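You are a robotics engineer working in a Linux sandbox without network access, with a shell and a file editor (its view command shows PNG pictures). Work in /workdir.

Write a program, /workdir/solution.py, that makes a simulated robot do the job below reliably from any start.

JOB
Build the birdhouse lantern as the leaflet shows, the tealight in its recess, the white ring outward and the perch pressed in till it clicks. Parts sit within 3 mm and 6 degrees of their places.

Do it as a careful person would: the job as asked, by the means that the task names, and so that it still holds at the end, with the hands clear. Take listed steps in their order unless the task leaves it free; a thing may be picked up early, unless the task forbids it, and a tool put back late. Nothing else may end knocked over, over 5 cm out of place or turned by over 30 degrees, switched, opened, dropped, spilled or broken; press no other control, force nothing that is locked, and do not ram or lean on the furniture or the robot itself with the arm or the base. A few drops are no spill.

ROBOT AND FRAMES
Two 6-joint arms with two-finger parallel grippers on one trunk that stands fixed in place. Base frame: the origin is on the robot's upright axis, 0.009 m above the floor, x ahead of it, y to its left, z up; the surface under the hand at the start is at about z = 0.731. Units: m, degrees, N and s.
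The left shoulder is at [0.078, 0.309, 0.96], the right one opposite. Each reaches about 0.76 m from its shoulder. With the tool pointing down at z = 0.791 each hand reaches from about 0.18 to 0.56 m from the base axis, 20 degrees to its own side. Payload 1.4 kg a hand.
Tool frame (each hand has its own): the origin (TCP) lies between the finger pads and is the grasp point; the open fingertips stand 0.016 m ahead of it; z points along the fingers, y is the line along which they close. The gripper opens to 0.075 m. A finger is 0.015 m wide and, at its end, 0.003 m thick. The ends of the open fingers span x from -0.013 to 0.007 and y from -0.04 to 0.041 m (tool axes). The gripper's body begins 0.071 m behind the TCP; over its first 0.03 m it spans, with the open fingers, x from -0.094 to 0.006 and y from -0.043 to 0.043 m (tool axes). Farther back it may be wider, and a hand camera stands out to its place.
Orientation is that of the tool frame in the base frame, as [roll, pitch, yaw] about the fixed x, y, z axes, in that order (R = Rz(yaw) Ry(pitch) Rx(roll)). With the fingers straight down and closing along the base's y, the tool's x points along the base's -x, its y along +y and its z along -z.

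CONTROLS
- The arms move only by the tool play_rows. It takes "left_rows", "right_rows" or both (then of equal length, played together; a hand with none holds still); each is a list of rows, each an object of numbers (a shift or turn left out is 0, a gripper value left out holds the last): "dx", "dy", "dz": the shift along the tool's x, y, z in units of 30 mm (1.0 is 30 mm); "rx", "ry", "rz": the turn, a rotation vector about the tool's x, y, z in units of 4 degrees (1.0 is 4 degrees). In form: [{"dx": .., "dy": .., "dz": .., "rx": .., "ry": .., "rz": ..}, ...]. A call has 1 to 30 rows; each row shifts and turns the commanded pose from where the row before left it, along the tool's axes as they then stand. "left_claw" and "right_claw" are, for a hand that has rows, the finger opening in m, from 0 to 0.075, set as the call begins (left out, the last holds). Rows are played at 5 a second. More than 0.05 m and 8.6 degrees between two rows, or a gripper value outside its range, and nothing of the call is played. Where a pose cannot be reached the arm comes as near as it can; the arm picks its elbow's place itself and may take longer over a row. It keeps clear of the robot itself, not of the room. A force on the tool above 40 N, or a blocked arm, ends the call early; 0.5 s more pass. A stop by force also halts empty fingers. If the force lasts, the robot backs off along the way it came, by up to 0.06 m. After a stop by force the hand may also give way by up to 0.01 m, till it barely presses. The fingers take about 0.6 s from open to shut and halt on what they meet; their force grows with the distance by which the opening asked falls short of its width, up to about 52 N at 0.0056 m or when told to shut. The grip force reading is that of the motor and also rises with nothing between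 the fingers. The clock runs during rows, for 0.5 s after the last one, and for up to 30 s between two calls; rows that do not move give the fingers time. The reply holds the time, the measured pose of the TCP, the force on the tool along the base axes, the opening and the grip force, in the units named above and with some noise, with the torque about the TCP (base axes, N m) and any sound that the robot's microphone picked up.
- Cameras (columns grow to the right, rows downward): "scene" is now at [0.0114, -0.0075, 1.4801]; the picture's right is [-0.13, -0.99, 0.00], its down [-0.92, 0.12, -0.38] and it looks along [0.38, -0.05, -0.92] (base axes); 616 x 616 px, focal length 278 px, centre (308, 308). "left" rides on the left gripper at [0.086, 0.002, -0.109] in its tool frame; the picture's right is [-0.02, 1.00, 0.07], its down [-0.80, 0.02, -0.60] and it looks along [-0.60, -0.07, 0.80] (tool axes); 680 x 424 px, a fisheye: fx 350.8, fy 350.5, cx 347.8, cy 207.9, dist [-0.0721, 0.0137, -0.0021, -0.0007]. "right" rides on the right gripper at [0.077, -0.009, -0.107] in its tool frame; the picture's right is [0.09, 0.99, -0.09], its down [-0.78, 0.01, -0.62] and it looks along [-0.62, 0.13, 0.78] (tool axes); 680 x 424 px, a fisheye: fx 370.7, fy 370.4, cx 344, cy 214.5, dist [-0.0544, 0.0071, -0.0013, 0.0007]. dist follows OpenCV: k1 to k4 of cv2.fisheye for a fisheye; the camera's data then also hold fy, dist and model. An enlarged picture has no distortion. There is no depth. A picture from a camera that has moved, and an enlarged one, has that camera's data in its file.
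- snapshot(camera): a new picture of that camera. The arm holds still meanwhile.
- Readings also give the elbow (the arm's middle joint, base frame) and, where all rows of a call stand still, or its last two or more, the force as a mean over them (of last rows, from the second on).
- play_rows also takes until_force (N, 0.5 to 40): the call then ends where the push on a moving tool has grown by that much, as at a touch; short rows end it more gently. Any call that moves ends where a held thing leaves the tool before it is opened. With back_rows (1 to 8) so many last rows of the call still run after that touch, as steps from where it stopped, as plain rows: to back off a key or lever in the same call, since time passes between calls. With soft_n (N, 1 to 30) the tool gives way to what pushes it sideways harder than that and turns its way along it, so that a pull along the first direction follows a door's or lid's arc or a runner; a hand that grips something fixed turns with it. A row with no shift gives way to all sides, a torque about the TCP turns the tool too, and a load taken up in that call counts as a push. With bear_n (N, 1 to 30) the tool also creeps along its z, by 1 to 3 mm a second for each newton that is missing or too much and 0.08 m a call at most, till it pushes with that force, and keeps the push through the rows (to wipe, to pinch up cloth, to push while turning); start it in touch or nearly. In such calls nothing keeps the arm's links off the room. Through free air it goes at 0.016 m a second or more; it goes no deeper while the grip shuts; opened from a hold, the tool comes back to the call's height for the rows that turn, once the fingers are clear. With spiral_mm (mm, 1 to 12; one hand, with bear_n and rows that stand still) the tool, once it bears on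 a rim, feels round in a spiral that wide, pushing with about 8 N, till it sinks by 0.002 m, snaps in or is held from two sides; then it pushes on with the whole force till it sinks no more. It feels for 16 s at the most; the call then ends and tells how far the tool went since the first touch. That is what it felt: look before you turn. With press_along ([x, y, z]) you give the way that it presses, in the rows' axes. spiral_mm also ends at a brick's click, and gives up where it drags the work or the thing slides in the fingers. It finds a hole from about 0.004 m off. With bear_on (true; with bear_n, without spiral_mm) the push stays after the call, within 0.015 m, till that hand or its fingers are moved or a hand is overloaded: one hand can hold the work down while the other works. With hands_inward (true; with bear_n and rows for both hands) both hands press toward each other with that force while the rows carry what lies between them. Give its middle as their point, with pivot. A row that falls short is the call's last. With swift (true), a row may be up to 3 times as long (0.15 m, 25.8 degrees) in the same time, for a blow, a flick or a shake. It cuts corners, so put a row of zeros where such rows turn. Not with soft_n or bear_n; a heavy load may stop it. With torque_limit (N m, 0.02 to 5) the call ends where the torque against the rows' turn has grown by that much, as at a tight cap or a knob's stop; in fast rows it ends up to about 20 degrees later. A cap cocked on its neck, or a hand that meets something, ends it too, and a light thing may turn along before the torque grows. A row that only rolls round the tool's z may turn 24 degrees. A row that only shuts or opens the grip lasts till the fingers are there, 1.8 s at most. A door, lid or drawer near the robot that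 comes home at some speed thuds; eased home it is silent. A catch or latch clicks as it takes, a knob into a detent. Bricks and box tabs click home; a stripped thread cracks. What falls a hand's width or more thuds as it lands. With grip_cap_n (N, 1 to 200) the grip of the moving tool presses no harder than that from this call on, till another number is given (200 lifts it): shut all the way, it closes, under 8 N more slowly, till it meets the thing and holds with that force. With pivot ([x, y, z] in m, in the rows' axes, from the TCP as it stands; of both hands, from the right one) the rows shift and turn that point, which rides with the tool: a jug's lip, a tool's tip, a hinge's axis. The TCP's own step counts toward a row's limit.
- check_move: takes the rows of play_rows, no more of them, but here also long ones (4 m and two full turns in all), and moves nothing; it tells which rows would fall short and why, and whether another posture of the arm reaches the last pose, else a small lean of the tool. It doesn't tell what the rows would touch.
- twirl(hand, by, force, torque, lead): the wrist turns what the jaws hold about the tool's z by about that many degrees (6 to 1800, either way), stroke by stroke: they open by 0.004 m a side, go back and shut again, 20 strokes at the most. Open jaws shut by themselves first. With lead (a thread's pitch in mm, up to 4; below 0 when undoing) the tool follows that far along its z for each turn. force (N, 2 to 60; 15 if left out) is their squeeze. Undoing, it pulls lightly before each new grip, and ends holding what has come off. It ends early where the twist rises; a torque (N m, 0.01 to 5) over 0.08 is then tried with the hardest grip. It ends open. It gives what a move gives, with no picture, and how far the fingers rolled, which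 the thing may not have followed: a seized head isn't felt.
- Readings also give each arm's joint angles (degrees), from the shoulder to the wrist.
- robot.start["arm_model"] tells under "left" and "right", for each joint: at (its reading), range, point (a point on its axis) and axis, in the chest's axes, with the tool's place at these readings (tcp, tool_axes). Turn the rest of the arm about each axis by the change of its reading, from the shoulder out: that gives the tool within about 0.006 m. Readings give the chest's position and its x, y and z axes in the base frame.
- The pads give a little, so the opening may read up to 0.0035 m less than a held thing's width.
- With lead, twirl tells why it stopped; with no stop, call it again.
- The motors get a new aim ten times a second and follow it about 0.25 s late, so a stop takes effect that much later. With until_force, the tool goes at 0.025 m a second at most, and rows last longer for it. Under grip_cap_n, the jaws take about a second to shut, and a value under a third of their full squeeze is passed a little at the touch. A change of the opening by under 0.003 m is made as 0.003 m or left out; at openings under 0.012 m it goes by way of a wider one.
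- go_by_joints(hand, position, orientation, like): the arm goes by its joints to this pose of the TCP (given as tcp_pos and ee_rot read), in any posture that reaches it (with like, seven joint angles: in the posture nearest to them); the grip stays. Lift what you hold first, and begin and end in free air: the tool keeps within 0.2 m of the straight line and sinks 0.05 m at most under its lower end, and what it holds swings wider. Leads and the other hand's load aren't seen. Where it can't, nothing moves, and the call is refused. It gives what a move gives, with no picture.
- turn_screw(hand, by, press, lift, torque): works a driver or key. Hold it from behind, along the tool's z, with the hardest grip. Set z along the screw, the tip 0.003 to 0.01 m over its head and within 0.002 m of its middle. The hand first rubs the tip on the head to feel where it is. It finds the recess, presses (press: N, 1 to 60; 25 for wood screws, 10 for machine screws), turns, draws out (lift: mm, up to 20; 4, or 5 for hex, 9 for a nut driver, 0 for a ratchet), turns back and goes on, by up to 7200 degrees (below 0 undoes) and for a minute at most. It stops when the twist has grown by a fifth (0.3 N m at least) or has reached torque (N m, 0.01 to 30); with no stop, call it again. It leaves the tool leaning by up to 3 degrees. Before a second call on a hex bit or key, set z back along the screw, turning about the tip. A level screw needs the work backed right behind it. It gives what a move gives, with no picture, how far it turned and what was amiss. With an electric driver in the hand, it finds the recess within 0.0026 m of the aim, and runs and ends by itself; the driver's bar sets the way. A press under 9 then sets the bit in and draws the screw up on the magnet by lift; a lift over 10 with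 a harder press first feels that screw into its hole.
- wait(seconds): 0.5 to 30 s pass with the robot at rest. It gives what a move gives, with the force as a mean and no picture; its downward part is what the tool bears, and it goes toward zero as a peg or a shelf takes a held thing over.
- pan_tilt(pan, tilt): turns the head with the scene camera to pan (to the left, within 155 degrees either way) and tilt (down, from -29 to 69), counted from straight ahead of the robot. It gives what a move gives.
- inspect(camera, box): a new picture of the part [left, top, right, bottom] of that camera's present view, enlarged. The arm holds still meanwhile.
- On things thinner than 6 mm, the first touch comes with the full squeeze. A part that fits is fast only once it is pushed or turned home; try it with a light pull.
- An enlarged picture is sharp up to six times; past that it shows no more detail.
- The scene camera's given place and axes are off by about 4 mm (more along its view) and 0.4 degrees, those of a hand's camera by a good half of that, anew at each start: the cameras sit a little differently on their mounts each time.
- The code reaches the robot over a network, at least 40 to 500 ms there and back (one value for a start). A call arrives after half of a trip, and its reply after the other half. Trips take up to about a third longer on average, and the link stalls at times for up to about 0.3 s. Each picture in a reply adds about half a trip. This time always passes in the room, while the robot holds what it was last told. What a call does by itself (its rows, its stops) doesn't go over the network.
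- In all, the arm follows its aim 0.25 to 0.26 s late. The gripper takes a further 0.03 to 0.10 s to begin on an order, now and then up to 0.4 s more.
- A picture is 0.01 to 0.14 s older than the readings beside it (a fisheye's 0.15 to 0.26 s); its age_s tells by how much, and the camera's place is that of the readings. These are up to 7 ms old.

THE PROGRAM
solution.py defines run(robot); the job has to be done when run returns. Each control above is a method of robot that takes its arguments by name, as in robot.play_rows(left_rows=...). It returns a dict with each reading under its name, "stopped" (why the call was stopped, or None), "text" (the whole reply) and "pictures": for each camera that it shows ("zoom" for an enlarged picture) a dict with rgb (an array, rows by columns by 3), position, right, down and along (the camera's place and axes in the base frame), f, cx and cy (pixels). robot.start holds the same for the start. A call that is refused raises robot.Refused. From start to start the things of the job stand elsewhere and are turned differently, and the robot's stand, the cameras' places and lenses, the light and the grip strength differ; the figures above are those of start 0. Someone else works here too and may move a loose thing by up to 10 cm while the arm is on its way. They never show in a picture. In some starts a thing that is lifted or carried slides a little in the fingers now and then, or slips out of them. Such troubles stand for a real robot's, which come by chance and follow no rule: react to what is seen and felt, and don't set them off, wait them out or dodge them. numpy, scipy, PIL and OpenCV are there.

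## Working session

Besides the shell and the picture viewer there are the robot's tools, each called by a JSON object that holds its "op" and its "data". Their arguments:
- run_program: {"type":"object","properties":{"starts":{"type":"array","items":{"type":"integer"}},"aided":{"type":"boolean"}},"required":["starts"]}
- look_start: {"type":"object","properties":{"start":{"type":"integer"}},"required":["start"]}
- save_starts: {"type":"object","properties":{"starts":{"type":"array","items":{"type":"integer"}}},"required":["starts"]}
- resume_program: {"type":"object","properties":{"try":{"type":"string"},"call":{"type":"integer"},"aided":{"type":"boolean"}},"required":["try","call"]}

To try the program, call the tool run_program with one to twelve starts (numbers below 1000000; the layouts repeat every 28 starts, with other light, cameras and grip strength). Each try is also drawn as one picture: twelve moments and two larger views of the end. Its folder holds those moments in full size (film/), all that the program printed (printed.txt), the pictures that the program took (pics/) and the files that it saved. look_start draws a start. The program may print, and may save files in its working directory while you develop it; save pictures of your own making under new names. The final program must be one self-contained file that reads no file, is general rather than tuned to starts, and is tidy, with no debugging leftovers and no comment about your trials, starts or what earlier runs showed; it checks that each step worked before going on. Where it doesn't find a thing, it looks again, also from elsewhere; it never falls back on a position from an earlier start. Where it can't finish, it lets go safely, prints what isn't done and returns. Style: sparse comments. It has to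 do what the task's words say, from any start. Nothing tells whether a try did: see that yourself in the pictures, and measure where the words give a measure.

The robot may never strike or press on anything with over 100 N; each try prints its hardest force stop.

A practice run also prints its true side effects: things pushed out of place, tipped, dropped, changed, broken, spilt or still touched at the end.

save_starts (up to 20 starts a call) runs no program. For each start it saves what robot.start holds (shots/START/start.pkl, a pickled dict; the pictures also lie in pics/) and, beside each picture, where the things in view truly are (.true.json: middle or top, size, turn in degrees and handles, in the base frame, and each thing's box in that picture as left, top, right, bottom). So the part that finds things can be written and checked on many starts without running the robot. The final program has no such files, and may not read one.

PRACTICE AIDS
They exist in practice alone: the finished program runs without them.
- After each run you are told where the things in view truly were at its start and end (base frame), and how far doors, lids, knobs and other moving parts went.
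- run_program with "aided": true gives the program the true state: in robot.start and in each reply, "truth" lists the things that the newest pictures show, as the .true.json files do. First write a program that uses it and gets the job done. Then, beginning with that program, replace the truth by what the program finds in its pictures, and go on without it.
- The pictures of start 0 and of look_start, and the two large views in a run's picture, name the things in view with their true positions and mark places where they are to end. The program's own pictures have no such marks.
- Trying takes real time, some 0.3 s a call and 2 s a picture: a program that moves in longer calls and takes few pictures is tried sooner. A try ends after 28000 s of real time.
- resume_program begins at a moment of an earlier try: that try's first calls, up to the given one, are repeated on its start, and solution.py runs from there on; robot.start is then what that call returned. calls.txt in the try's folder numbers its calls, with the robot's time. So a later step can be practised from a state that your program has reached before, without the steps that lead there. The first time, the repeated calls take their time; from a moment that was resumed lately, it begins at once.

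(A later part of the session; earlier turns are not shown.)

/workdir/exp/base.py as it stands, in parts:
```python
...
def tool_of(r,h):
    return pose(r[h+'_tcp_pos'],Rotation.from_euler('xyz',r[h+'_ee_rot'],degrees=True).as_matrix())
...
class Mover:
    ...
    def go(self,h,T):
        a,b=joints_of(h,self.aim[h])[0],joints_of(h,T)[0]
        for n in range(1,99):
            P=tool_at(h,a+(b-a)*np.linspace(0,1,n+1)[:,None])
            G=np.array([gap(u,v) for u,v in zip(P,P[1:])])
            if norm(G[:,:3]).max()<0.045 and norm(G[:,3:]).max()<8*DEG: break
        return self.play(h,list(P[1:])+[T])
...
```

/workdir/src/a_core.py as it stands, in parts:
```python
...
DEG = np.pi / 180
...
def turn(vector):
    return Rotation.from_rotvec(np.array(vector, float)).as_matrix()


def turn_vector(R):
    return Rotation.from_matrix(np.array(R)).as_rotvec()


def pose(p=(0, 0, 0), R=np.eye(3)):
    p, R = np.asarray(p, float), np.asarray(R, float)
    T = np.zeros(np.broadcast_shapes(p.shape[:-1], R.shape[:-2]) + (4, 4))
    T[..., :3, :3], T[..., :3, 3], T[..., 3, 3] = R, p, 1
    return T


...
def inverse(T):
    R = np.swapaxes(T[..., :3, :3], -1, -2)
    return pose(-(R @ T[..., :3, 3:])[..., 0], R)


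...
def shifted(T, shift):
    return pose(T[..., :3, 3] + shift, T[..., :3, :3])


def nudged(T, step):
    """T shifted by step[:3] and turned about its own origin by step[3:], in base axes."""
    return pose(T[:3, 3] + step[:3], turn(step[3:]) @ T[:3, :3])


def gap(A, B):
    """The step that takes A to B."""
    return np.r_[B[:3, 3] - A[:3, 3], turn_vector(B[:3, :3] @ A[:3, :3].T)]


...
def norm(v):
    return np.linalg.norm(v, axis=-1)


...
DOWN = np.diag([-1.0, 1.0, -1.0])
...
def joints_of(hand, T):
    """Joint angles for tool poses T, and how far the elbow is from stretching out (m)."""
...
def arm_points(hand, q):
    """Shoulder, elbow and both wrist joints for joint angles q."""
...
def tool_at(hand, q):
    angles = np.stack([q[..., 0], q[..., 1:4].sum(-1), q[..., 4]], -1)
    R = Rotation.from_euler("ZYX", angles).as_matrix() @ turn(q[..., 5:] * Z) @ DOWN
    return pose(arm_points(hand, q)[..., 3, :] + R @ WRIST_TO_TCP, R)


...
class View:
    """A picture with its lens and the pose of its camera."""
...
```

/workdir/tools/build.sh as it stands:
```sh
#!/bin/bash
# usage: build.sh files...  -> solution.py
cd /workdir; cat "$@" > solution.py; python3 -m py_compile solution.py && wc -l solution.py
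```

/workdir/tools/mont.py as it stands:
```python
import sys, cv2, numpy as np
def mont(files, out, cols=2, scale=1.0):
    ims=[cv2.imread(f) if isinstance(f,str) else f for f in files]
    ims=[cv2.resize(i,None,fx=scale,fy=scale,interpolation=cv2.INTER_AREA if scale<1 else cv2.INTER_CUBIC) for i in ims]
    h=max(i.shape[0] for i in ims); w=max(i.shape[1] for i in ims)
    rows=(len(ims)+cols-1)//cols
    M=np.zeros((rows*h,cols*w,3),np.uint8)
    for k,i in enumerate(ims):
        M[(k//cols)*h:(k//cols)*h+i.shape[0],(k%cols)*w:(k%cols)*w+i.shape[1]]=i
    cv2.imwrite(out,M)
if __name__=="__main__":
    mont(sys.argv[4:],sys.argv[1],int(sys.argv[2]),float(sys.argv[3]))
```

{"op": "run_program", "data": {"starts": [0], "aided": true}}

```text
start 0: the program ran to its end; ended at 128 s after 120 calls; force stops 0; side effects: none; picture: runs/012_start0/film.png
truly, at the start (base frame, m): birdhouse floor middle [0.311, -0.108, 0.74], turned 170.0 degrees; corner post middle [0.56, 0.193, 0.785], turned 153.0 degrees; corner post middle [0.625, 0.167, 0.785], turned 159.0 degrees; corner post middle [0.537, 0.134, 0.785], turned 69.0 degrees; corner post middle [0.602, 0.108, 0.785], turned 162.0 degrees; entrance wall middle [0.544, -0.217, 0.802], turned -112.0 degrees; low wall middle [0.481, -0.191, 0.779], turned 68.0 degrees; low wall middle [0.436, -0.302, 0.779], turned 68.0 degrees; gable wall middle [0.499, -0.327, 0.802], turned -112.0 degrees; roof middle [0.367, 0.125, 0.771], turned -35.0 degrees; wooden bird middle [0.588, -0.051, 0.757], turned -135.0 degrees; battery tealight middle [0.311, -0.298, 0.751], turned 70.0 degrees; perch middle [0.327, -0.216, 0.738], turned -100.0 degrees; wall rack middle [0.492, -0.26, 0.741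], turned -112.0 degrees; warp roller middle [0.344, 0.355, 0.747], turned 22.0 degrees; bead cup middle [0.382, 0.517, 0.742], turned -46.0 degrees
truly, at the end (base frame, m): birdhouse floor middle [0.311, -0.108, 0.74], turned 170.0 degrees; corner post middle [0.56, 0.193, 0.785], turned 153.0 degrees; corner post middle [0.625, 0.167, 0.785], turned 159.0 degrees; corner post middle [0.537, 0.134, 0.785], turned 69.0 degrees; corner post middle [0.602, 0.108, 0.785], turned 162.0 degrees; entrance wall middle [0.544, -0.217, 0.802], turned -112.0 degrees; low wall middle [0.481, -0.191, 0.779], turned 68.0 degrees; low wall middle [0.436, -0.302, 0.779], turned 68.0 degrees; gable wall middle [0.499, -0.327, 0.802], turned -112.0 degrees; roof middle [0.367, 0.125, 0.771], turned -35.0 degrees; wooden bird middle [0.588, -0.051, 0.757], turned -135.0 degrees; battery tealight middle [0.311, -0.298, 0.751], turned 70.0 degrees; perch middle [0.327, -0.216, 0.738], turned -100.0 degrees; post rack middle [0.562, 0.101, 0.74], turned -111.0 degrees; warp roller middle [0.344, 0.355, 0.747], turned 22.0 degrees; wall rack middle [0.492, -0.26, 0.741], turned -112.0 degrees
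```

```bash
cd /workdir && cat > tmp/t.py <<'E'
exec(open('/workdir/tools/dev.py').read())
L=pickle.load(open(sorted(glob.glob('runs/*/log.pkl'))[-1],'rb'))
for k,T0,A,M,t in L[:59]+L[94:]:
    print(k,t,(gap(T0,A)[:3]*1000).round(1),(gap(T0,M)[:3]*1000).round(1),((joints_of('right',M)[0]-joints_of('right',A)[0])/DEG).round(2))
E
python3 tmp/t.py | tr -s ' '
```

```text
wait 2.9 [0. 0. 0.] [0.2 0.5 0.1] [ 0.07 -0.12 0.15 -0.25 -0. 0.22]
wait 3.9 [0. 0. 0.] [0.2 0.5 0.1] [ 0.07 -0.12 0.15 -0.25 -0. 0.22]
wait 5.0 [0. 0. 0.] [0.2 0.5 0.1] [ 0.07 -0.12 0.15 -0.25 -0. 0.22]
wait 6.1 [0. 0. 0.] [0.2 0.5 0.1] [ 0.07 -0.12 0.15 -0.25 -0. 0.22]
wait 7.1 [0. 0. 0.] [0.2 0.5 0.1] [ 0.07 -0.12 0.15 -0.25 -0. 0.22]
step 7.9 [0.4 0. 0. ] [0.2 0.5 0.1] [ 0.1 -0.22 0.31 -0.31 -0. 0.19]
step 8.7 [0.8 0. 0. ] [0.8 0.8 0.8] [ 0.12 -0.12 -0.02 -0.09 -0. 0.17]
step 9.5 [1.2 0. 0. ] [1.3 0.9 0.3] [ 0.12 -0.08 0.03 -0.17 -0. 0.17]
step 10.2 [1.6 0. 0. ] [1.3 0.9 0.3] [ 0.15 -0.17 0.19 -0.24 -0. 0.14]
step 11.0 [2. 0. 0.] [2. 1.2 0.3] [ 0.16 -0.05 -0.02 -0.15 -0. 0.13]
step 11.8 [1.6 0. 0. ] [2. 1.2 0.4] [ 0.13 0.05 -0.21 -0.06 0. 0.16]
step 12.6 [1.2 0. 0. ] [ 1. 0.7 -0.5] [ 0.1 0.05 0.03 -0.11 0.06 0.19]
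step 13.4 [0.8 0. 0. ] [ 0.9 0.8 -0.6] [ 0.09 0.14 -0.09 -0.07 0.06 0.2 ]
step 14.2 [0.4 0. 0. ] [-0.1 0.1 -1.7] [0.05 0.25 0.01 0.02 0.06 0.14]
step 14.9 [0. 0. 0.] [-0.1 0.1 -1.7] [ 0.02 0.34 -0.15 0.09 0.06 0.17]
step 15.7 [0. 0.4 0. ] [-1. -0.2 -1.9] [-0.01 0.15 0.24 -0.02 0.1 0.19]
step 16.5 [0. 0.8 0. ] [-1. -0.2 -1.9] [-0.05 0.08 0.36 -0.06 0.1 0.23]
step 17.3 [0. 1.2 0. ] [-0.7 0.7 -1.3] [0. 0.1 0.18 0.01 0.06 0.19]
step 18.1 [0. 1.6 0. ] [-0.5 0.7 -1.3] [-0.08 -0.08 0.46 -0.23 0.13 0.27]
step 18.8 [0. 2. 0.] [-1.1 1.4 -1.2] [-0.01 -0.18 0.61 -0.27 0.13 0.1 ]
step 19.6 [0. 1.6 0. ] [-0.8 1. -1.2] [-0.01 0.05 0.24 -0. 0.06 0.1 ]
step 20.4 [0. 1.2 0. ] [-0.8 1. -1.2] [ 0.01 -0.04 0.37 -0.17 0.13 0.08]
step 21.2 [0. 0.8 0. ] [-0.5 0.8 -1.1] [ 0.02 0.22 -0.07 0.14 0.06 -0.03]
step 21.9 [0. 0.4 0. ] [-0.5 0.8 -1.1] [ 0.07 0.17 -0.01 0.03 0.03 -0.08]
step 22.7 [0. 0. 0.] [-0.3 -0.3 -1.4] [-0.04 0.21 0.02 0.06 0.06 -0.08]
step 23.5 [0. 0. 0.4] [-0.3 -0.3 -1.4] [-0.04 0.21 0.11 -0.03 0.06 -0.08]
step 24.3 [0. 0. 0.8] [-0.1 -0.2 -1. ] [-0.04 0.27 0. 0.01 0.06 -0.07]
step 25.1 [0. 0. 1.2] [-0.1 -0.2 -1. ] [-0.03 0.15 0.28 -0.24 0.03 -0.08]
step 25.9 [0. 0. 1.6] [-0.5 0.2 -0.5] [ 0.01 0.12 0.31 -0.27 0.13 -0.02]
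step 26.6 [0. 0. 2.] [-0.5 0.2 -0.6] [ 0.01 0.11 0.43 -0.39 0.13 -0.02]
step 27.4 [0. 0. 1.6] [-0.5 0.2 -0.6] [ 0.01 0.12 0.34 -0.29 0.13 -0.02]
step 28.2 [0. 0. 1.2] [-0.5 0.2 -0.6] [ 0.01 0.12 0.24 -0.2 0.13 -0.02]
step 29.0 [0. 0. 0.8] [ 0.2 -0.5 -0.7] [-0.12 0.13 0.15 -0.12 0.13 0.01]
step 29.8 [0. 0. 0.4] [ 0.2 -0.5 -0.7] [-0.08 0.18 -0.01 0.03 0.03 -0.03]
step 30.5 [0. 0. 0.] [ 0.2 -0.5 -0.7] [-0.08 0.18 -0.11 0.12 0.03 -0.03]
jump 31.3 [ 1.6 -2.8 -5.5] [ 0.7 -2.8 -6.9] [-0. 0.2 0.04 0.13 0.1 -0.41]
hold 32.1 [ 1.6 -2.8 -5.5] [ 0.7 -2.8 -6.9] [-0. 0.2 0.04 0.13 0.1 -0.41]
wait 34.7 [ 1.6 -2.8 -5.5] [ 0.7 -2.8 -6.9] [-0. 0.2 0.04 0.13 0.1 -0.41]
jump 35.5 [-5.8 3.8 5. ] [-5.6 2.5 2.7] [-0.18 -0.12 0.72 -0.55 0.1 0.16]
hold 36.2 [-5.8 3.8 5. ] [-5.6 2.6 2.7] [-0.17 -0.1 0.69 -0.53 0.1 0.15]
wait 38.8 [-5.8 3.8 5. ] [-5.6 2.6 2.7] [-0.17 -0.1 0.69 -0.53 0.1 0.15]
jump 39.6 [1.3 2.8 0.5] [0.7 2.9 1. ] [-0.01 -0.34 0.45 -0.27 0.12 -0.3 ]
hold 40.4 [1.3 2.8 0.5] [0.8 3. 0.9] [-0.01 -0.3 0.41 -0.27 0.12 -0.31]
wait 42.9 [1.3 2.8 0.5] [0.8 3. 0.9] [-0.01 -0.3 0.41 -0.27 0.12 -0.31]
jump 43.7 [ 5.2 3.8 -6. ] [ 4.1 3.8 -5.4] [-0. -0.09 0.05 0.19 0.13 -0.41]
hold 44.5 [ 5.2 3.8 -6. ] [ 4.1 3.8 -5.4] [-0. -0.09 0.05 0.19 0.13 -0.41]
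wait 47.1 [ 5.2 3.8 -6. ] [ 4.1 3.8 -5.4] [-0. -0.09 0.05 0.19 0.13 -0.41]
jump 47.8 [ 4.3 -5.6 2.8] [ 4.4 -5.3 0.9] [-0.04 0.11 0.25 -0.3 0.09 -0.37]
hold 48.6 [ 4.3 -5.6 2.8] [ 4.4 -5.3 1.1] [-0.04 0.11 0.21 -0.25 0.09 -0.37]
wait 51.2 [ 4.3 -5.6 2.8] [ 4.4 -5.3 1.1] [-0.04 0.11 0.21 -0.25 0.09 -0.37]
jump 52.1 [-3.9 4.4 0.5] [-4. 2.7 -0.9] [-0.2 0.16 0.12 0.1 0.1 0.19]
hold 52.9 [-3.9 4.4 0.5] [-4.3 2.6 -1.2] [-0.18 0.05 0.37 -0.04 0.1 0.17]
wait 55.4 [-3.9 4.4 0.5] [-4.3 2.6 -1.2] [-0.18 0.05 0.37 -0.04 0.1 0.17]
jump 56.2 [-2.4 -0.9 -5.7] [-3.5 -1.4 -6.8] [-0.03 0.12 0.12 0.13 0.1 -0.28]
hold 57.0 [-2.4 -0.9 -5.7] [-3.5 -1.4 -6.9] [-0.03 0.1 0.18 0.1 0.1 -0.29]
wait 59.5 [-2.4 -0.9 -5.7] [-3.5 -1.4 -6.9] [-0.03 0.1 0.18 0.1 0.1 -0.29]
jump 60.3 [-4.5 2. 1.8] [-4.5 0.9 -0.4] [-0.16 -0.11 0.69 -0.52 0.1 0.14]
hold 61.1 [-4.5 2. 1.8] [-4.3 1. -0.2] [-0.15 -0.07 0.57 -0.45 0.1 0.14]
wait 63.7 [-4.5 2. 1.8] [-4.3 1. -0.2] [-0.15 -0.07 0.57 -0.45 0.1 0.14]
jump 95.8 [ 1.4 -1.4 6. ] [ 2.8 -1.4 4.7] [-0.06 0.2 0.04 -0.39 -0.09 -0.19]
hold 96.6 [ 1.4 -1.4 6. ] [ 2.7 -1.4 4.8] [-0.06 0.18 0.05 -0.38 -0.1 -0.2 ]
wait 99.2 [ 1.4 -1.4 6. ] [ 2.7 -1.4 4.8] [-0.06 0.18 0.05 -0.38 -0.1 -0.2 ]
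jump 99.9 [5.8 2.2 1.8] [6. 1.4 2.5] [-0.08 -0.19 0.17 -0.11 -0.08 -0.17]
hold 100.7 [5.8 2.2 1.8] [6. 1.4 2.6] [-0.08 -0.2 0.15 -0.09 -0.08 -0.17]
wait 103.3 [5.8 2.2 1.8] [6. 1.4 2.6] [-0.08 -0.2 0.15 -0.09 -0.08 -0.17]
jump 104.1 [ 2.3 -1.3 -4.4] [ 1.8 -2.2 -6.2] [-0.04 0.19 0.03 0.12 -0.15 -0.28]
hold 104.8 [ 2.3 -1.3 -4.4] [ 1.4 -2.2 -6.5] [-0.02 0.15 0.16 0.06 -0.11 -0.2 ]
wait 107.4 [ 2.3 -1.3 -4.4] [ 1.4 -2.2 -6.5] [-0.02 0.15 0.16 0.06 -0.11 -0.2 ]
jump 108.2 [ 2.7 0.3 -2.3] [ 2.5 -1. -4.6] [-0.13 0.06 0.4 -0.29 -0.02 -0.02]
hold 109.0 [ 2.7 0.3 -2.3] [ 2.5 -1. -4.6] [-0.13 0.06 0.4 -0.29 -0.02 -0.02]
wait 111.5 [ 2.7 0.3 -2.3] [ 2.5 -1. -4.6] [-0.13 0.06 0.4 -0.29 -0.02 -0.02]
jump 112.3 [-0.2 4.7 5.2] [0.7 4.3 3.5] [-0.16 0.04 0.42 -0.61 0.25 0.22]
hold 113.1 [-0.2 4.7 5.2] [0.7 4.4 3.5] [-0.15 0.05 0.41 -0.61 0.24 0.21]
wait 115.7 [-0.2 4.7 5.2] [0.7 4.4 3.5] [-0.15 0.05 0.41 -0.61 0.24 0.21]
jump 116.5 [-1.7 0.9 -2.1] [-2.2 0.2 -3.4] [-0.09 0.12 0.05 0.11 0.13 -0.01]
hold 117.2 [-1.7 0.9 -2.1] [-2.4 0.2 -3.8] [-0.08 0.1 0.16 0.03 0.13 -0.02]
wait 119.8 [-1.7 0.9 -2.1] [-2.4 0.2 -3.8] [-0.08 0.1 0.16 0.03 0.13 -0.02]
jump 120.6 [ 1.1 -1.9 -1.3] [ 1.2 -2.6 -1.8] [-0.07 -0.12 0.31 -0.3 -0.05 -0.25]
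hold 121.4 [ 1.1 -1.9 -1.3] [ 1.2 -2.6 -1.8] [-0.07 -0.12 0.31 -0.3 -0.05 -0.25]
wait 123.9 [ 1.1 -1.9 -1.3] [ 1.2 -2.6 -1.8] [-0.07 -0.12 0.31 -0.3 -0.05 -0.25]
jump 124.7 [ 4.7 -3.3 1.5] [ 5.9 -3.1 2. ] [-0.03 -0.11 0.15 -0.46 -0.11 -0.24]
hold 125.5 [ 4.7 -3.3 1.5] [ 5.9 -3.1 2.1] [-0.03 -0.12 0.13 -0.44 -0.11 -0.24]
wait 128.1 [ 4.7 -3.3 1.5] [ 5.9 -3.1 2.1] [-0.03 -0.12 0.13 -0.44 -0.11 -0.24]
```

```bash
cd /workdir && cat > exp/fine.py <<'E'
def run(robot):
    m=Mover(robot); h='right'; log=[]
    rng=np.random.default_rng(0)
    def raw(path):
        rows=[]
        for T in path:
            D=inverse(m.aim[h])@T; m.aim[h]=T
            rows.append(dict(zip(('dx','dy','dz','rx','ry','rz'),map(float,np.r_[D[:3,3]/0.03,turn_vector(D[:3,:3])/(4*DEG)]))))
        return tool_of(robot.play_rows(right_rows=rows),h)
    f=lambda g:'[%4.1f %4.1f %4.1f|%.2f]'%(*(g[:3]*1000),norm(g[3:])/DEG)
    for T0 in (pose([0.38,-0.05,0.92],turn(Z*0.3)@DOWN),pose([0.45,-0.05,0.92],turn(Z*1.2)@turn(Y*-0.6)@DOWN),pose([0.45,0.1,0.88],turn(Z*2.2)@turn(Y*-0.9)@DOWN)):
        m.go(h,T0); print(joints_of(h,T0)[0]/DEG)
        for mode in ('same',):
            bias=np.zeros(6)
            for k in range(5):
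                T=nudged(T0,np.r_[rng.uniform(-0.004,0.004,3),rng.uniform(-2,2,3)*DEG]); out=[]
                for it in range(3):
                    C=nudged(T,bias); up=shifted(C,Z*0.008)
                    q=joints_of(h,up)[0]; dq=np.sign(q-joints_of(h,C)[0]); dq[[0,4,5]]=1
                    M=raw([tool_at(h,q+dq*np.array([0.4,0.7,0.8,0.7,0.5,0.8])*DEG)]*2+[up,shifted(C,Z*0.003),C])
                    g=gap(T,M); bias-=g; out.append(f(g))
                for d in (0.002,0.004):
                    out.append(f(gap(shifted(T,-Z*d),raw([shifted(C,-Z*d)]))))
                print(mode,*out)
E
tools/build.sh src/a_core.py exp/base.py exp/fine.py
```

```text
262 solution.py
```

{"op": "run_program", "data": {"starts": [0], "aided": true}}

```text
start 0: the program crashed; ended at 71 s after 55 calls; force stops 0; side effects: none; picture: runs/013_start0/film.png
truly, at the start (base frame, m): birdhouse floor middle [0.311, -0.108, 0.74], turned 170.0 degrees; corner post middle [0.56, 0.193, 0.785], turned 153.0 degrees; corner post middle [0.625, 0.167, 0.785], turned 159.0 degrees; corner post middle [0.537, 0.134, 0.785], turned 69.0 degrees; corner post middle [0.602, 0.108, 0.785], turned 162.0 degrees; entrance wall middle [0.544, -0.217, 0.802], turned -112.0 degrees; low wall middle [0.481, -0.191, 0.779], turned 68.0 degrees; low wall middle [0.436, -0.302, 0.779], turned 68.0 degrees; gable wall middle [0.499, -0.327, 0.802], turned -112.0 degrees; roof middle [0.367, 0.125, 0.771], turned -35.0 degrees; wooden bird middle [0.588, -0.051, 0.757], turned -135.0 degrees; battery tealight middle [0.311, -0.298, 0.751], turned 70.0 degrees; perch middle [0.327, -0.216, 0.738], turned -100.0 degrees; wall rack middle [0.492, -0.26, 0.741], turned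 -112.0 degrees; warp roller middle [0.344, 0.355, 0.747], turned 22.0 degrees; bead cup middle [0.382, 0.517, 0.742], turned -46.0 degrees
truly, at the end (base frame, m): birdhouse floor middle [0.311, -0.108, 0.74], turned 170.0 degrees; corner post middle [0.56, 0.193, 0.785], turned 153.0 degrees; corner post middle [0.625, 0.167, 0.785], turned 159.0 degrees; corner post middle [0.537, 0.134, 0.785], turned 69.0 degrees; entrance wall middle [0.544, -0.217, 0.802], turned -112.0 degrees; low wall middle [0.481, -0.191, 0.779], turned 68.0 degrees; low wall middle [0.436, -0.302, 0.779], turned 68.0 degrees; gable wall middle [0.499, -0.327, 0.802], turned -112.0 degrees; roof middle [0.367, 0.125, 0.771], turned -35.0 degrees; wooden bird middle [0.588, -0.051, 0.757], turned -135.0 degrees; battery tealight middle [0.311, -0.298, 0.751], turned 70.0 degrees; perch middle [0.327, -0.216, 0.738], turned -100.0 degrees; post rack middle [0.562, 0.101, 0.74], turned -111.0 degrees; warp roller middle [0.344, 0.355, 0.747], turned 22.0 degrees; warp roller middle [0.426, 0.345, 0.747], turned 19.0 degrees; bead cup middle [0.382, 0.517, 0.742], turned -46.0 degrees
[ 35.99681017  41.59457684 -28.48451966 -13.11005718  -0.
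 -18.80807632]
same [-0.8  0.1 -1.3|0.65] [-0.1 -0.4  0.1|0.24] [ 0.4  0.1  0.8|0.20] [ 0.3  0.0 -0.2|0.20] [ 0.3 -0.3  0.7|0.10]
same [ 0.0 -0.1 -0.0|0.19] [-0.2  0.1  0.3|0.25] [-0.6  0.2 -0.2|0.20] [-0.8  0.2 -0.2|0.26] [-0.9 -0.1 -0.4|0.26]
same [-0.1 -0.8  0.6|0.18] [ 0.4  0.3 -1.1|0.16] [ 0.4  0.0  0.7|0.21] [-0.4 -0.6 -0.6|0.28] [ 0.1 -0.3  0.8|0.21]
same [-0.5  0.1 -0.8|0.14] [-0.1  0.4  0.5|0.41] [-0.2 -0.2 -0.2|0.31] [-0.2 -0.4 -0.5|0.31] [-0.8 -0.2 -0.7|0.31]
same [ 0.4 -1.4  0.0|0.25] [-0.1  0.3  0.0|0.23] [ 0.4  0.3  0.2|0.20] [ 0.1  0.5  0.1|0.20] [ 0.2  0.4  0.0|0.20]
[ 28.0068356   26.21488411  -1.2414132  -52.37085758  21.62694059
  35.41689774]
same [-0.2  0.4  2.0|0.45] [-0.6  0.3 -0.1|0.10] [ 0.3 -0.4 -0.5|0.20] [-0.0 -0.6 -0.5|0.20] [ 0.1 -0.3 -0.2|0.20]
same [ 0.1 -0.6  0.3|0.27] [-0.4  0.5 -0.4|0.18] [ 0.8 -1.0  0.0|0.24] [ 0.8 -0.4  0.0|0.17] [ 0.8 -0.3 -0.6|0.21]
same [-0.2  0.5  0.2|0.24] [-0.6  0.2 -0.9|0.26] [-0.4 -0.6  0.8|0.35] [-0.2 -0.7  0.8|0.45] [ 0.1 -1.0  0.6|0.38]
same [ 0.1  0.2 -0.1|0.34] [ 0.5  0.5  0.6|0.29] [-0.1 -0.2 -0.7|0.20] [-0.4 -0.7 -1.3|0.20] [-0.5 -0.2 -0.9|0.20]
same [-0.1 -0.1  0.5|0.15] [ 0.7 -1.0 -0.7|0.21] [-0.2  1.1  0.4|0.14] [-0.4  1.1  0.8|0.14] [-0.3  0.7  0.5|0.12]
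MOVE right None [-23.4 -18.4  -6. ] [-0.1 -0.5 -0.4]
[ 35.11098296  76.0909599  -76.23921489   1.3322443   51.55649145
  91.51155587]
Traceback (most recent call last):
  File "solution.py", line 258, in run
    M=raw([tool_at(h,q+dq*np.array([0.4,0.7,0.8,0.7,0.5,0.8])*DEG)]*2+[up,shifted(C,Z*0.003),C])
  File "solution.py", line 247, in raw
    return tool_of(robot.play_rows(right_rows=rows),h)
                   ~~~~~~~~~~~~~~~^^^^^^^^^^^^^^^^^
Refused: row 3 steps farther than a row can; nothing moved
```

```bash
cd /workdir && cat > exp/fine.py <<'E'
def run(robot):
    m=Mover(robot); h='right'; log=[]
    rng=np.random.default_rng(0)
    def raw(path):
        rows=[]
        for T in path:
            D=inverse(m.aim[h])@T; m.aim[h]=T
            rows.append(dict(zip(('dx','dy','dz','rx','ry','rz'),map(float,np.r_[D[:3,3]/0.03,turn_vector(D[:3,:3])/(4*DEG)]))))
        return tool_of(robot.play_rows(right_rows=rows),h)
    f=lambda g:'[%4.2f %4.2f %4.2f|%.2f]'%(*(g[:3]*1000),norm(g[3:])/DEG)
    for T0 in (pose([0.45,-0.05,0.92],turn(Z*1.2)@turn(Y*-0.6)@DOWN),pose([0.38,-0.05,0.92],turn(Z*0.3)@DOWN)):
        m.go(h,T0)
        for mode in ('same','slow','plain','dither','dither2'):
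            E=[];E2=[];Q=[]
            for k in range(8):
                C=nudged(T0,np.r_[rng.uniform(-0.002,0.002,3),rng.uniform(-1,1,3)*DEG]); up=shifted(C,Z*0.008)
                q=joints_of(h,up)[0]; dq=np.sign(q-joints_of(h,C)[0]); dq[[0,4,5]]=1; amp=dq*np.array([0.4,0.7,0.8,0.7,0.5,0.8])*DEG
                if mode=='same': M=raw([tool_at(h,q+amp)]*2+[up,shifted(C,Z*0.003),C])
                if mode=='slow': M=raw([tool_at(h,q+amp*a) for a in (1,1,.6,.3,.1)]+[shifted(C,Z*d/1000) for d in (8,6,4,3,2,1,0)])
                if mode=='plain': M=raw([C])
                q=joints_of(h,C)[0]
                if mode=='dither': M=raw([tool_at(h,q+amp*(-0.85)**i) for i in range(10)]+[C])
                if mode=='dither2': M=raw([tool_at(h,q+amp*(-0.8)**(i//2)) for i in range(14)]+[C])
                E.append(gap(C,M)); Q.append(joints_of(h,M)[0]-q)
                E2.append(gap(M,raw([shifted(C,-Z*0.001),shifted(C,-Z*0.002)])))
            print(mode,'mean',f(np.mean(E,0)),'sd',f(np.std(E,0)),(np.std(Q,0)/DEG).round(2),'then',f(np.mean(E2,0)),f(np.std(E2,0)))
E
tools/build.sh src/a_core.py exp/base.py exp/fine.py
```

```text
264 solution.py
```

{"op": "run_program", "data": {"starts": [1], "aided": true}}

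```text
start 1: the program ran to its end; ended at 269 s after 162 calls; force stops 0; side effects: none; picture: runs/014_start1/film.png
truly, at the start (base frame, m): birdhouse floor middle [0.312, 0.074, 0.741], turned -172.0 degrees; corner post middle [0.413, 0.413, 0.786], turned -91.0 degrees; corner post middle [0.484, 0.412, 0.786], turned 179.0 degrees; corner post middle [0.413, 0.349, 0.786], turned 89.0 degrees; corner post middle [0.483, 0.348, 0.786], turned 179.0 degrees; entrance wall middle [0.566, 0.025, 0.804], turned -96.0 degrees; low wall middle [0.499, 0.032, 0.781], turned -97.0 degrees; low wall middle [0.484, -0.087, 0.781], turned 84.0 degrees; gable wall middle [0.552, -0.094, 0.804], turned -96.0 degrees; roof middle [0.258, 0.255, 0.773], turned 101.0 degrees; wooden bird middle [0.357, 0.3, 0.759], turned -86.0 degrees; battery tealight middle [0.503, 0.152, 0.752], turned -139.0 degrees; perch middle [0.33, -0.057, 0.74], turned -73.0 degrees; napkin holder middle [0.412, -0.383, 0.747], turned -79.0 degrees; post rack middle [0.448, 0.327, 0.741], turned -91.0 degrees; warp roller middle [0.273, 0.441, 0.748], turned -18.0 degrees
truly, at the end (base frame, m): birdhouse floor middle [0.312, 0.074, 0.741], turned -172.0 degrees; corner post middle [0.413, 0.413, 0.786], turned -91.0 degrees; corner post middle [0.484, 0.412, 0.786], turned 179.0 degrees; corner post middle [0.413, 0.349, 0.786], turned 89.0 degrees; corner post middle [0.483, 0.348, 0.786], turned 179.0 degrees; entrance wall middle [0.566, 0.025, 0.804], turned -96.0 degrees; low wall middle [0.499, 0.032, 0.781], turned -97.0 degrees; low wall middle [0.484, -0.087, 0.781], turned 84.0 degrees; gable wall middle [0.552, -0.094, 0.804], turned -96.0 degrees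; roof middle [0.258, 0.255, 0.773], turned 101.0 degrees; wooden bird middle [0.357, 0.3, 0.759], turned -86.0 degrees; battery tealight middle [0.503, 0.152, 0.752], turned -139.0 degrees; perch middle [0.33, -0.057, 0.74], turned -73.0 degrees; wall rack middle [0.527, -0.031, 0.743], turned -96.0 degrees; post rack middle [0.448, 0.327, 0.741], turned -91.0 degrees; warp roller middle [0.273, 0.441, 0.748], turned -18.0 degrees
same mean [-2.17 0.50 0.69|0.43] sd [1.05 0.72 0.89|0.20] [0.11 0.23 0.36 0.28 0.14 0.08] then [-0.25 0.17 -2.10|0.04] [0.59 0.64 0.57|0.12]
slow mean [-3.15 -0.63 0.52|0.39] sd [0.25 0.45 0.63|0.17] [0.06 0.12 0.19 0.16 0.14 0.09] then [0.09 0.07 -2.19|0.02] [0.69 0.39 0.90|0.12]
plain mean [-2.93 -1.04 -0.27|0.16] sd [0.63 0.67 1.26|0.44] [0.08 0.25 0.37 0.44 0.18 0.29] then [-0.09 -0.36 -1.18|0.10] [0.48 0.42 0.59|0.12]
dither mean [-2.53 -1.39 -0.26|0.15] sd [1.21 0.76 1.34|0.20] [0.11 0.13 0.35 0.19 0.08 0.07] then [-0.76 -0.47 -1.81|0.19] [0.92 0.55 1.06|0.18]
dither2 mean [-3.11 -2.49 -0.78|0.26] sd [0.79 0.87 1.03|0.20] [0.12 0.18 0.19 0.15 0.06 0.14] then [-0.54 -0.25 -1.64|0.11] [0.52 0.74 0.47|0.15]
same mean [-3.51 -2.23 -0.77|0.49] sd [0.41 0.53 0.72|0.22] [0.11 0.19 0.31 0.22 0.12 0.12] then [-0.09 -0.21 -1.77|0.03] [0.39 0.32 0.66|0.08]
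slow mean [-3.50 -2.14 -0.77|0.46] sd [0.38 0.39 0.53|0.16] [0.07 0.12 0.22 0.13 0.09 0.12] then [0.18 -0.05 -1.94|0.05] [0.71 0.64 1.12|0.15]
plain mean [-1.96 -2.28 -0.22|0.19] sd [0.91 0.62 0.62|0.38] [0.07 0.36 0.48 0.35 0.15 0.21] then [-0.17 -0.15 -1.41|0.07] [0.62 0.48 0.47|0.13]
dither mean [-2.08 -2.18 -0.30|0.04] sd [0.39 0.23 0.56|0.17] [0.04 0.1  0.24 0.16 0.11 0.1 ] then [-0.46 -0.10 -1.56|0.15] [0.68 0.30 0.71|0.16]
dither2 mean [-2.05 -1.38 -0.43|0.14] sd [0.62 0.54 0.69|0.20] [0.08 0.21 0.27 0.15 0.08 0.15] then [-0.97 -0.97 -2.08|0.32] [0.54 0.48 0.62|0.14]
```

```bash
cd /workdir && sed -n 1,4p runs/014_start1/calls.txt | cut -c1-600; cat > tmp/t.py <<'E'
exec(open('/workdir/tools/dev.py').read())
L=pickle.load(open('runs/012_start0/log.pkl','rb'))
for k,T0,A,M,t in L[4:35]+L[63:94]:
    q0=joints_of('right',T0)[0]
    print(((joints_of('right',A)[0]-q0)/DEG*100).round().astype(int),((joints_of('right',M)[0]-q0)/DEG*100).round().astype(int))
E
python3 tmp/t.py | tr -s ' '
```

```text
1 2.8 s play_rows
2 4.3 s play_rows
3 5.3 s play_rows
4 6.9 s play_rows
[0 0 0 0 0 0] [ 7 -12 15 -25 0 22]
[ -3 9 -16 7 0 3] [ 7 -12 15 -25 0 22]
[ -6 19 -32 13 0 6] [ 6 7 -34 5 0 23]
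[ -9 29 -48 20 0 9] [ 3 21 -46 3 0 26]
[-12 38 -65 27 0 12] [ 3 21 -46 3 0 26]
[-15 48 -81 33 0 15] [ 1 43 -83 18 0 28]
[-12 38 -65 27 0 12] [ 1 43 -85 20 0 28]
[ -9 29 -48 20 0 9] [ 1 33 -45 9 6 28]
[ -6 19 -32 13 0 6] [ 3 33 -42 6 6 26]
[ -3 9 -16 7 0 3] [ 2 34 -15 9 6 17]
[0 0 0 0 0 0] [ 2 34 -15 9 6 17]
[ 4 7 -12 5 0 -4] [ 4 22 13 3 10 15]
[ 8 14 -23 10 0 -8] [ 4 22 13 3 10 15]
[ 12 21 -35 14 0 -12] [ 13 31 -18 15 6 6]
[ 17 28 -47 19 0 -17] [ 9 20 -1 -3 13 10]
[ 21 35 -59 24 0 -21] [ 20 17 2 -3 13 -11]
[ 17 28 -47 19 0 -17] [ 15 33 -23 19 6 -7]
[ 12 21 -35 14 0 -12] [13 17 1 -3 13 -4]
[ 8 14 -23 10 0 -8] [ 10 36 -31 23 6 -11]
[ 4 7 -12 5 0 -4] [ 11 24 -13 7 3 -13]
[0 0 0 0 0 0] [-4 21 2 6 6 -8]
[ 0 0 -9 9 0 0] [-4 21 2 6 6 -8]
[ 0 0 -19 18 0 0] [ -4 27 -18 20 6 -7]
[ 0 0 -28 28 0 0] [-3 16 -1 4 3 -8]
[ 0 1 -38 37 0 0] [ 1 12 -6 10 13 -2]
[ 0 1 -47 46 0 0] [ 1 12 -4 7 13 -2]
[ 0 1 -38 37 0 0] [ 1 12 -4 7 13 -2]
[ 0 0 -28 28 0 0] [ 1 12 -4 7 13 -2]
[ 0 0 -19 18 0 0] [-12 14 -4 6 13 1]
[ 0 0 -9 9 0 0] [ -8 18 -11 12 3 -3]
[0 0 0 0 0 0] [ -8 18 -11 12 3 -3]
[0 0 0 0 0 0] [ 9 9 -6 32 -48 -39]
[ -3 8 -12 5 1 2] [ 8 13 -10 32 -48 -38]
[ -5 16 -24 10 2 5] [ 8 13 -10 32 -48 -38]
[ -8 24 -36 14 4 7] [ -5 19 -22 28 -44 -30]
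[-10 32 -48 19 5 10] [ -5 19 -22 28 -44 -30]
[-13 40 -60 24 6 12] [-27 21 -43 11 -5 -9]
[-10 32 -48 19 5 10] [-26 19 -38 8 -5 -10]
[ -8 24 -36 14 4 7] [-18 21 -36 16 -6 -11]
[ -5 16 -24 10 2 5] [-18 22 -35 14 -6 -11]
[ -3 8 -12 5 1 2] [ -9 21 -24 16 -8 -15]
[0 0 0 0 0 0] [ -9 19 -21 14 -8 -15]
[ 5 4 -5 0 -2 -5] [ -9 19 -21 14 -8 -15]
[ 10 8 -11 0 -4 -9] [ -9 19 -21 14 -8 -15]
[ 14 11 -16 0 -7 -14] [ -1 18 -19 15 -7 -13]
[ 19 15 -21 0 -9 -18] [ 0 19 -21 15 -7 -14]
[ 24 19 -27 -1 -11 -23] [ 11 23 -28 19 -8 -15]
[ 19 15 -21 0 -9 -18] [ 11 21 -25 17 -8 -15]
[ 14 11 -16 0 -7 -14] [ 1 17 -24 14 2 -9]
[ 10 8 -11 0 -4 -9] [ 4 21 -30 21 -9 -17]
[ 5 4 -5 0 -2 -5] [ -8 18 5 5 -6 -11]
[0 0 0 0 0 0] [ -8 18 5 5 -6 -11]
[ 0 -2 -7 8 0 0] [ -9 10 8 1 0 -13]
[ 0 -3 -13 17 0 0] [-6 13 1 7 3 -6]
[ 0 -5 -20 25 0 0] [-6 13 1 7 3 -6]
[ 0 -7 -27 34 0 0] [-13 14 -39 28 -4 -7]
[ 0 -9 -34 42 0 0] [-13 12 -30 21 -4 -7]
[ 0 -7 -27 34 0 0] [-13 12 -30 21 -4 -7]
[ 0 -5 -20 25 0 0] [-13 12 -30 21 -4 -7]
[ 0 -3 -13 17 0 0] [-13 12 -30 21 -4 -7]
[ 0 -2 -7 8 0 0] [-14 7 6 16 -3 -4]
[0 0 0 0 0 0] [-14 7 6 16 -3 -4]
```

```bash
cd /workdir && cat > tmp/t.py <<'E'
exec(open('/workdir/tools/dev.py').read())
d=pickle.load(open('runs/008_start0/data.pkl','rb'))
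np.set_printoptions(precision=6)
print({k:v for k,v in d['hand'][0][2].items() if k!='rgb'}); r=d['hand'][0][1]; print(r['left_tcp_pos'],r['left_ee_rot'],r['left_joint angles'],r['left_elbow'])
for h,r,p in d['hand'][:9]:
    M=tool_of(r,h); m=inverse(M)@View(p).T; q=joints_of(h,M)[0]
    print(h,(m[:3,3]*1000).round(2),(turn_vector(m[:3,:3])/DEG).round(2),((arm_points(h,q)[1]-r[h+'_elbow'])*1000).round(2), (q/DEG).round(2), r[h+'_joint angles'])
E
python3 tmp/t.py | tr -s ' '
```

```text
{'position': array([0.0383, 0.0462, 0.9932]), 'right': array([0.8804, 0.359 , 0.31 ]), 'down': array([-0.093 , -0.5103, 0.8549]), 'along': array([ 0.4651, -0.7815, -0.4159]), 'f': 350.8, 'cx': 347.8, 'cy': 207.9, 'fy': 350.5, 'dist': array([-0.0721, 0.0137, -0.0021, -0.0007]), 'model': 'fisheye', 'age_s': 0.256}
[0.1092, -0.0611, 0.9388] [156.7, 25.9, 104.6] [93.4, 13.8, 0.0, 101.5, 47.3, 120.0, 18.8] [0.055, 0.2168, 1.2157]
left [ 85.72 2.21 -110.21] [-25.92 -32.32 86.51] [-0.01 0.56 0.72] [-93.47 13.76 11.52 -42.67 30.03 18.8 ] [93.4, 13.8, 0.0, 101.5, 47.3, 120.0, 18.8]
left [ 85.82 2.13 -110.16] [-25.94 -32.16 86.6 ] [ 0.42 0.75 -0. ] [-88.26 44.59 -32.48 -14.53 30.39 25.69] [88.3, 44.7, 0.0, 57.3, 75.6, 120.4, 25.7]
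left [ 86. 2.11 -109.68] [-25.9 -32.32 86.55] [ 0.27 0.15 -0.21] [-69.55 15.26 9.97 -42.85 14.89 85.28] [69.6, 15.3, 0.0, 99.9, 47.2, 104.9, 85.3]
left [ 86.04 2.24 -109.82] [-25.86 -32.31 86.56] [-0.28 0.14 0.49] [-41.59 19.15 3.92 -36.67 -30.12 -74.45] [41.6, 19.1, 0.0, 93.9, 53.3, 59.9, -74.5]
left [ 86.06 2.27 -110.09] [-25.92 -32.34 86.59] [-0.3 -0.66 0.33] [-66.05 6.25 15.27 -47.59 3.72 -18.37] [66.0, 6.2, 0.0, 105.3, 42.4, 93.7, -18.4]
left [ 86.04 2.34 -110.17] [-25.93 -32.24 86.54] [-0.38 0.03 0. ] [-85.16 29.4 -10.58 -27.72 25.3 -40.24] [85.2, 29.4, 0.0, 79.3, 62.4, 115.3, -40.2]
left [ 86.12 2.38 -110.18] [-25.85 -32.36 86.51] [ 0.34 -0.26 -0.42] [-77.25 45.88 -36.68 -9.26 29.11 85.04] [77.3, 45.9, 0.0, 53.4, 80.7, 119.1, 85.1]
left [ 85.9 2.53 -110.04] [-25.83 -32.31 86.57] [ 0.25 -0.26 -0.54] [-58.36 13.73 12.07 -47.56 5.36 62.73] [58.4, 13.7, 0.0, 102.2, 42.4, 95.3, 62.7]
left [ 85.78 2.29 -110.1 ] [-25.98 -32.19 86.58] [-0.01 0.06 -0.1 ] [-93.22 15.17 20.49 -49.08 34.94 -63.16] [93.2, 15.2, 0.0, 110.5, 40.9, 125.0, -63.2]
```

```bash
cd /workdir && cat > exp/fine.py <<'E'
def run(robot):
    m=Mover(robot); h='right'
    m.go(h,pose([0.33,-0.2,0.92],DOWN)); M0=tool_of(m.r,h)
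    def go(rows):
        r=robot.play_rows(right_rows=rows); g=gap(M0,tool_of(r,h)); return '%.1f,%.1f,%.1f'%tuple(g[:3]*1000)
    def gor(rows):
        r=robot.play_rows(right_rows=rows); g=gap(M0,tool_of(r,h)); return '%.1f'%(g[5]/DEG)
    print('tiny rows',go([{'dy':0.004}]*30),go([{'dy':0.004}]*30),go([{'dy':0.0004}]*30),go([{'dy':-0.004}]*30),go([{'dy':-0.004}]*30))
    print('0.3mm calls y',*[go([{'dy':0.01}]) for k in range(20)])
    print('0.3mm calls z',*[go([{'dz':0.01}]) for k in range(20)])
    print('0.04deg calls',*[gor([{'rz':0.01}]) for k in range(25)])
    print('3mm to and fro',*[go([{'dz':-0.1},{},{'dz':0.1}]) for k in range(12)])
E
tools/build.sh src/a_core.py exp/base.py exp/fine.py
```

```text
250 solution.py
```

{"op": "run_program", "data": {"starts": [1], "aided": true}}

```text
start 1: the program ran to its end; ended at 98 s after 83 calls; force stops 0; side effects: none; picture: runs/015_start1/film.png
truly, at the start (base frame, m): birdhouse floor middle [0.312, 0.074, 0.741], turned -172.0 degrees; corner post middle [0.413, 0.413, 0.786], turned -91.0 degrees; corner post middle [0.484, 0.412, 0.786], turned 179.0 degrees; corner post middle [0.413, 0.349, 0.786], turned 89.0 degrees; corner post middle [0.483, 0.348, 0.786], turned 179.0 degrees; entrance wall middle [0.566, 0.025, 0.804], turned -96.0 degrees; low wall middle [0.499, 0.032, 0.781], turned -97.0 degrees; low wall middle [0.484, -0.087, 0.781], turned 84.0 degrees; gable wall middle [0.552, -0.094, 0.804], turned -96.0 degrees; roof middle [0.258, 0.255, 0.773], turned 101.0 degrees; wooden bird middle [0.357, 0.3, 0.759], turned -86.0 degrees; battery tealight middle [0.503, 0.152, 0.752], turned -139.0 degrees; perch middle [0.33, -0.057, 0.74], turned -73.0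 degrees; napkin holder middle [0.412, -0.383, 0.747], turned -79.0 degrees; post rack middle [0.448, 0.327, 0.741], turned -91.0 degrees; warp roller middle [0.273, 0.441, 0.748], turned -18.0 degrees
truly, at the end (base frame, m): birdhouse floor middle [0.312, 0.074, 0.741], turned -172.0 degrees; corner post middle [0.413, 0.413, 0.786], turned -91.0 degrees; corner post middle [0.484, 0.412, 0.786], turned 179.0 degrees; corner post middle [0.413, 0.349, 0.786], turned 89.0 degrees; corner post middle [0.483, 0.348, 0.786], turned 179.0 degrees; entrance wall middle [0.566, 0.025, 0.804], turned -96.0 degrees; low wall middle [0.499, 0.032, 0.781], turned -97.0 degrees; low wall middle [0.484, -0.087, 0.781], turned 84.0 degrees; gable wall middle [0.552, -0.094, 0.804], turned -96.0 degrees; roof middle [0.258, 0.255, 0.773], turned 101.0 degrees; wooden bird middle [0.357, 0.3, 0.759], turned -86.0 degrees; battery tealight middle [0.503, 0.152, 0.752], turned -139.0 degrees; perch middle [0.33, -0.057, 0.74], turned -73.0 degrees; post rack middle [0.448, 0.327, 0.741], turned -91.0 degrees; warp roller middle [0.273, 0.441, 0.748], turned -18.0 degrees; napkin holder middle [0.412, -0.383, 0.747], turned -79.0 degrees
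tiny rows 0.0,-0.2,-0.5 0.6,3.6,0.1 0.6,3.6,0.1 -0.1,0.5,-0.9 0.0,-2.3,-0.8
0.3mm calls y -0.2,-1.8,-0.9 1.6,-1.8,0.2 1.4,-1.3,0.3 1.4,-1.3,0.3 1.1,-0.7,0.2 0.5,-1.3,-0.1 0.4,-1.2,-0.2 0.4,-1.2,-0.2 0.1,-0.1,-0.2 0.3,0.0,-0.2 0.3,0.0,-0.2 0.3,0.0,-0.2 0.2,1.0,-0.1 0.2,1.0,-0.1 0.2,1.0,-0.1 0.2,1.0,-0.1 0.1,2.1,0.1 0.1,2.1,0.1 0.1,2.1,0.1 0.1,2.1,0.1
0.3mm calls z 0.2,2.1,-0.6 0.4,2.2,-0.8 0.0,3.3,-1.3 0.0,3.3,-1.3 0.0,3.3,-1.3 0.0,3.3,-1.3 0.0,3.4,-1.4 0.0,3.4,-1.4 0.0,3.4,-1.4 0.0,3.4,-1.4 0.4,3.6,-2.1 -0.4,2.7,-3.2 0.0,3.1,-3.7 -0.3,3.3,-3.6 -0.4,2.6,-4.2 -0.6,2.9,-4.2 -0.6,2.9,-4.2 -0.3,3.5,-4.8 -0.3,3.5,-4.8 -0.4,3.5,-5.7
0.04deg calls -0.0 -0.0 -0.0 -0.0 -0.1 -0.1 -0.1 -0.1 -0.1 -0.1 -0.1 -0.1 -0.3 -0.4 -0.4 -0.4 -0.4 -0.7 -0.8 -0.7 -0.7 -0.7 -0.7 -0.9 -0.9
3mm to and fro -0.3,2.8,-5.8 0.9,2.3,-5.7 0.9,2.6,-4.3 0.4,2.7,-5.6 1.5,2.9,-4.7 1.3,2.9,-4.8 1.5,2.5,-4.8 0.8,3.4,-5.3 0.8,3.0,-4.8 0.7,3.0,-4.9 0.9,3.5,-5.0 0.3,3.2,-5.0
```

```bash
cd /workdir && cat > exp/fine.py <<'E'
def run(robot):
    m=Mover(robot); h='right'
    m.go(h,pose([0.4,-0.1,0.92],DOWN)); M0=tool_of(m.r,h)
    def go(rows,**kw):
        r=robot.play_rows(right_rows=rows,**kw); return gap(M0,tool_of(r,h))[:3]*1000
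    def test(name,rows,**kw):
        E=np.array([go(rows,**kw) for k in range(11)])[1:]
        print(name,E.mean(0).round(1),'sd',(np.diff(E,axis=0).std(0)/1.414).round(2),'drift',(E[-3:].mean(0)-E[:3].mean(0)).round(1))
    test('z3',[{'dz':-0.1},{},{'dz':0.1}])
    test('z10',[{'dz':-0.33},{},{'dz':0.33}])
    test('z10 still',[{'dz':-0.33},{},{'dz':0.33},{},{},{}])
    test('z10 slow',[{'dz':-0.33},{}]+[{'dz':0.033}]*10)
    test('z3 roll',[{'dz':-0.1,'rz':1},{},{'dz':0.1,'rz':-1}])
    test('roll',[{'rz':1},{},{'rz':-1}])
    test('z10 uf',[{'dz':-0.33},{},{'dz':0.33}],until_force=35)
    test('z10 swift',[{'dz':-0.33},{},{'dz':0.33}],swift=True)
    test('z10 soft',[{'dz':-0.33},{'dz':0.33}],soft_n=30)
    test('xyz',[{'dz':-0.2,'dx':0.2,'dy':0.2},{},{'dz':0.2,'dx':-0.2,'dy':-0.2}])
E
tools/build.sh src/a_core.py exp/base.py exp/fine.py
```

```text
256 solution.py
```

{"op": "run_program", "data": {"starts": [2], "aided": true}}

```text
start 2: the program ran to its end; ended at 207 s after 111 calls; force stops 0; side effects: none; picture: runs/016_start2/film.png
truly, at the start (base frame, m): birdhouse floor middle [0.429, -0.042, 0.753], turned -112.0 degrees; corner post middle [0.565, 0.214, 0.794], turned 94.0 degrees; corner post middle [0.628, 0.218, 0.794], turned 102.0 degrees; corner post middle [0.569, 0.156, 0.794], turned -168.0 degrees; corner post middle [0.632, 0.161, 0.794], turned -176.0 degrees; entrance wall middle [0.641, -0.292, 0.81], turned -82.0 degrees; low wall middle [0.567, -0.194, 0.789], turned 99.0 degrees; low wall middle [0.581, -0.301, 0.789], turned 98.0 degrees; gable wall middle [0.626, -0.186, 0.81], turned -82.0 degrees; roof middle [0.394, 0.18, 0.782], turned 152.0 degrees; wooden bird middle [0.37, -0.216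, 0.769], turned -129.0 degrees; battery tealight middle [0.489, 0.254, 0.764], turned -120.0 degrees; perch middle [0.474, -0.198, 0.752], turned -102.0 degrees; warp roller middle [0.315, 0.341, 0.762], turned -1.0 degrees; bead cup middle [0.3, 0.562, 0.758], turned -39.0 degrees; warp roller middle [0.415, 0.346, 0.762], turned 4.0 degrees
truly, at the end (base frame, m): birdhouse floor middle [0.429, -0.042, 0.753], turned -112.0 degrees; corner post middle [0.565, 0.214, 0.794], turned 94.0 degrees; corner post middle [0.628, 0.218, 0.794], turned 102.0 degrees; corner post middle [0.569, 0.156, 0.794], turned -168.0 degrees; corner post middle [0.632, 0.161, 0.794], turned -176.0 degrees; entrance wall middle [0.641, -0.292, 0.81], turned -82.0 degrees; low wall middle [0.567, -0.194, 0.789], turned 99.0 degrees; low wall middle [0.581, -0.301, 0.789], turned 98.0 degrees; gable wall middle [0.626, -0.186, 0.81], turned -82.0 degrees; roof middle [0.394, 0.18, 0.782], turned 152.0 degrees; wooden bird middle [0.37, -0.216, 0.769], turned -129.0 degrees; battery tealight middle [0.489, 0.254, 0.764], turned -120.0 degrees; perch middle [0.474, -0.198, 0.752], turned -102.0 degrees; warp roller middle [0.315, 0.341, 0.762], turned -1.0 degrees; bead cup middle [0.3, 0.562, 0.758], turned -39.0 degrees; warp roller middle [0.415, 0.346, 0.762], turned 4.0 degrees
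z3 [-1.8 -0.2  0. ] sd [0.27 0.33 0.4 ] drift [-0.1 -0.1 -0.2]
z10 [-1.9  0.   0. ] sd [0.41 0.24 0.52] drift [-0.2 -0.7 -1. ]
z10 still [-2.1  0.1  0.2] sd [0.29 0.2  0.53] drift [ 0.  -0.4 -0. ]
z10 slow [-2.3  0.  -0.4] sd [0.32 0.27 0.49] drift [ 0.  -0.3 -0.6]
z3 roll [-1.1  0.1 -0.1] sd [0.22 0.2  0.14] drift [-0.5 -0.4 -0.5]
roll [-1.2 -0.  -0.7] sd [0.48 0.25 0.23] drift [1.1 0.3 0.5]
z10 uf [-1.6 -0.4 -0.7] sd [0.34 0.17 0.4 ] drift [0.  0.  0.3]
z10 swift [-1.5 -0.3 -0.8] sd [0.43 0.23 0.49] drift [-0.2  0.2 -0. ]
z10 soft [-1.3 -0.2 -0.5] sd [0.28 0.17 0.34] drift [-0.2 -0.1 -0.4]
xyz [-2.3  0.2  0. ] sd [0.27 0.29 0.31] drift [-0.3 -0.8 -0.2]
```

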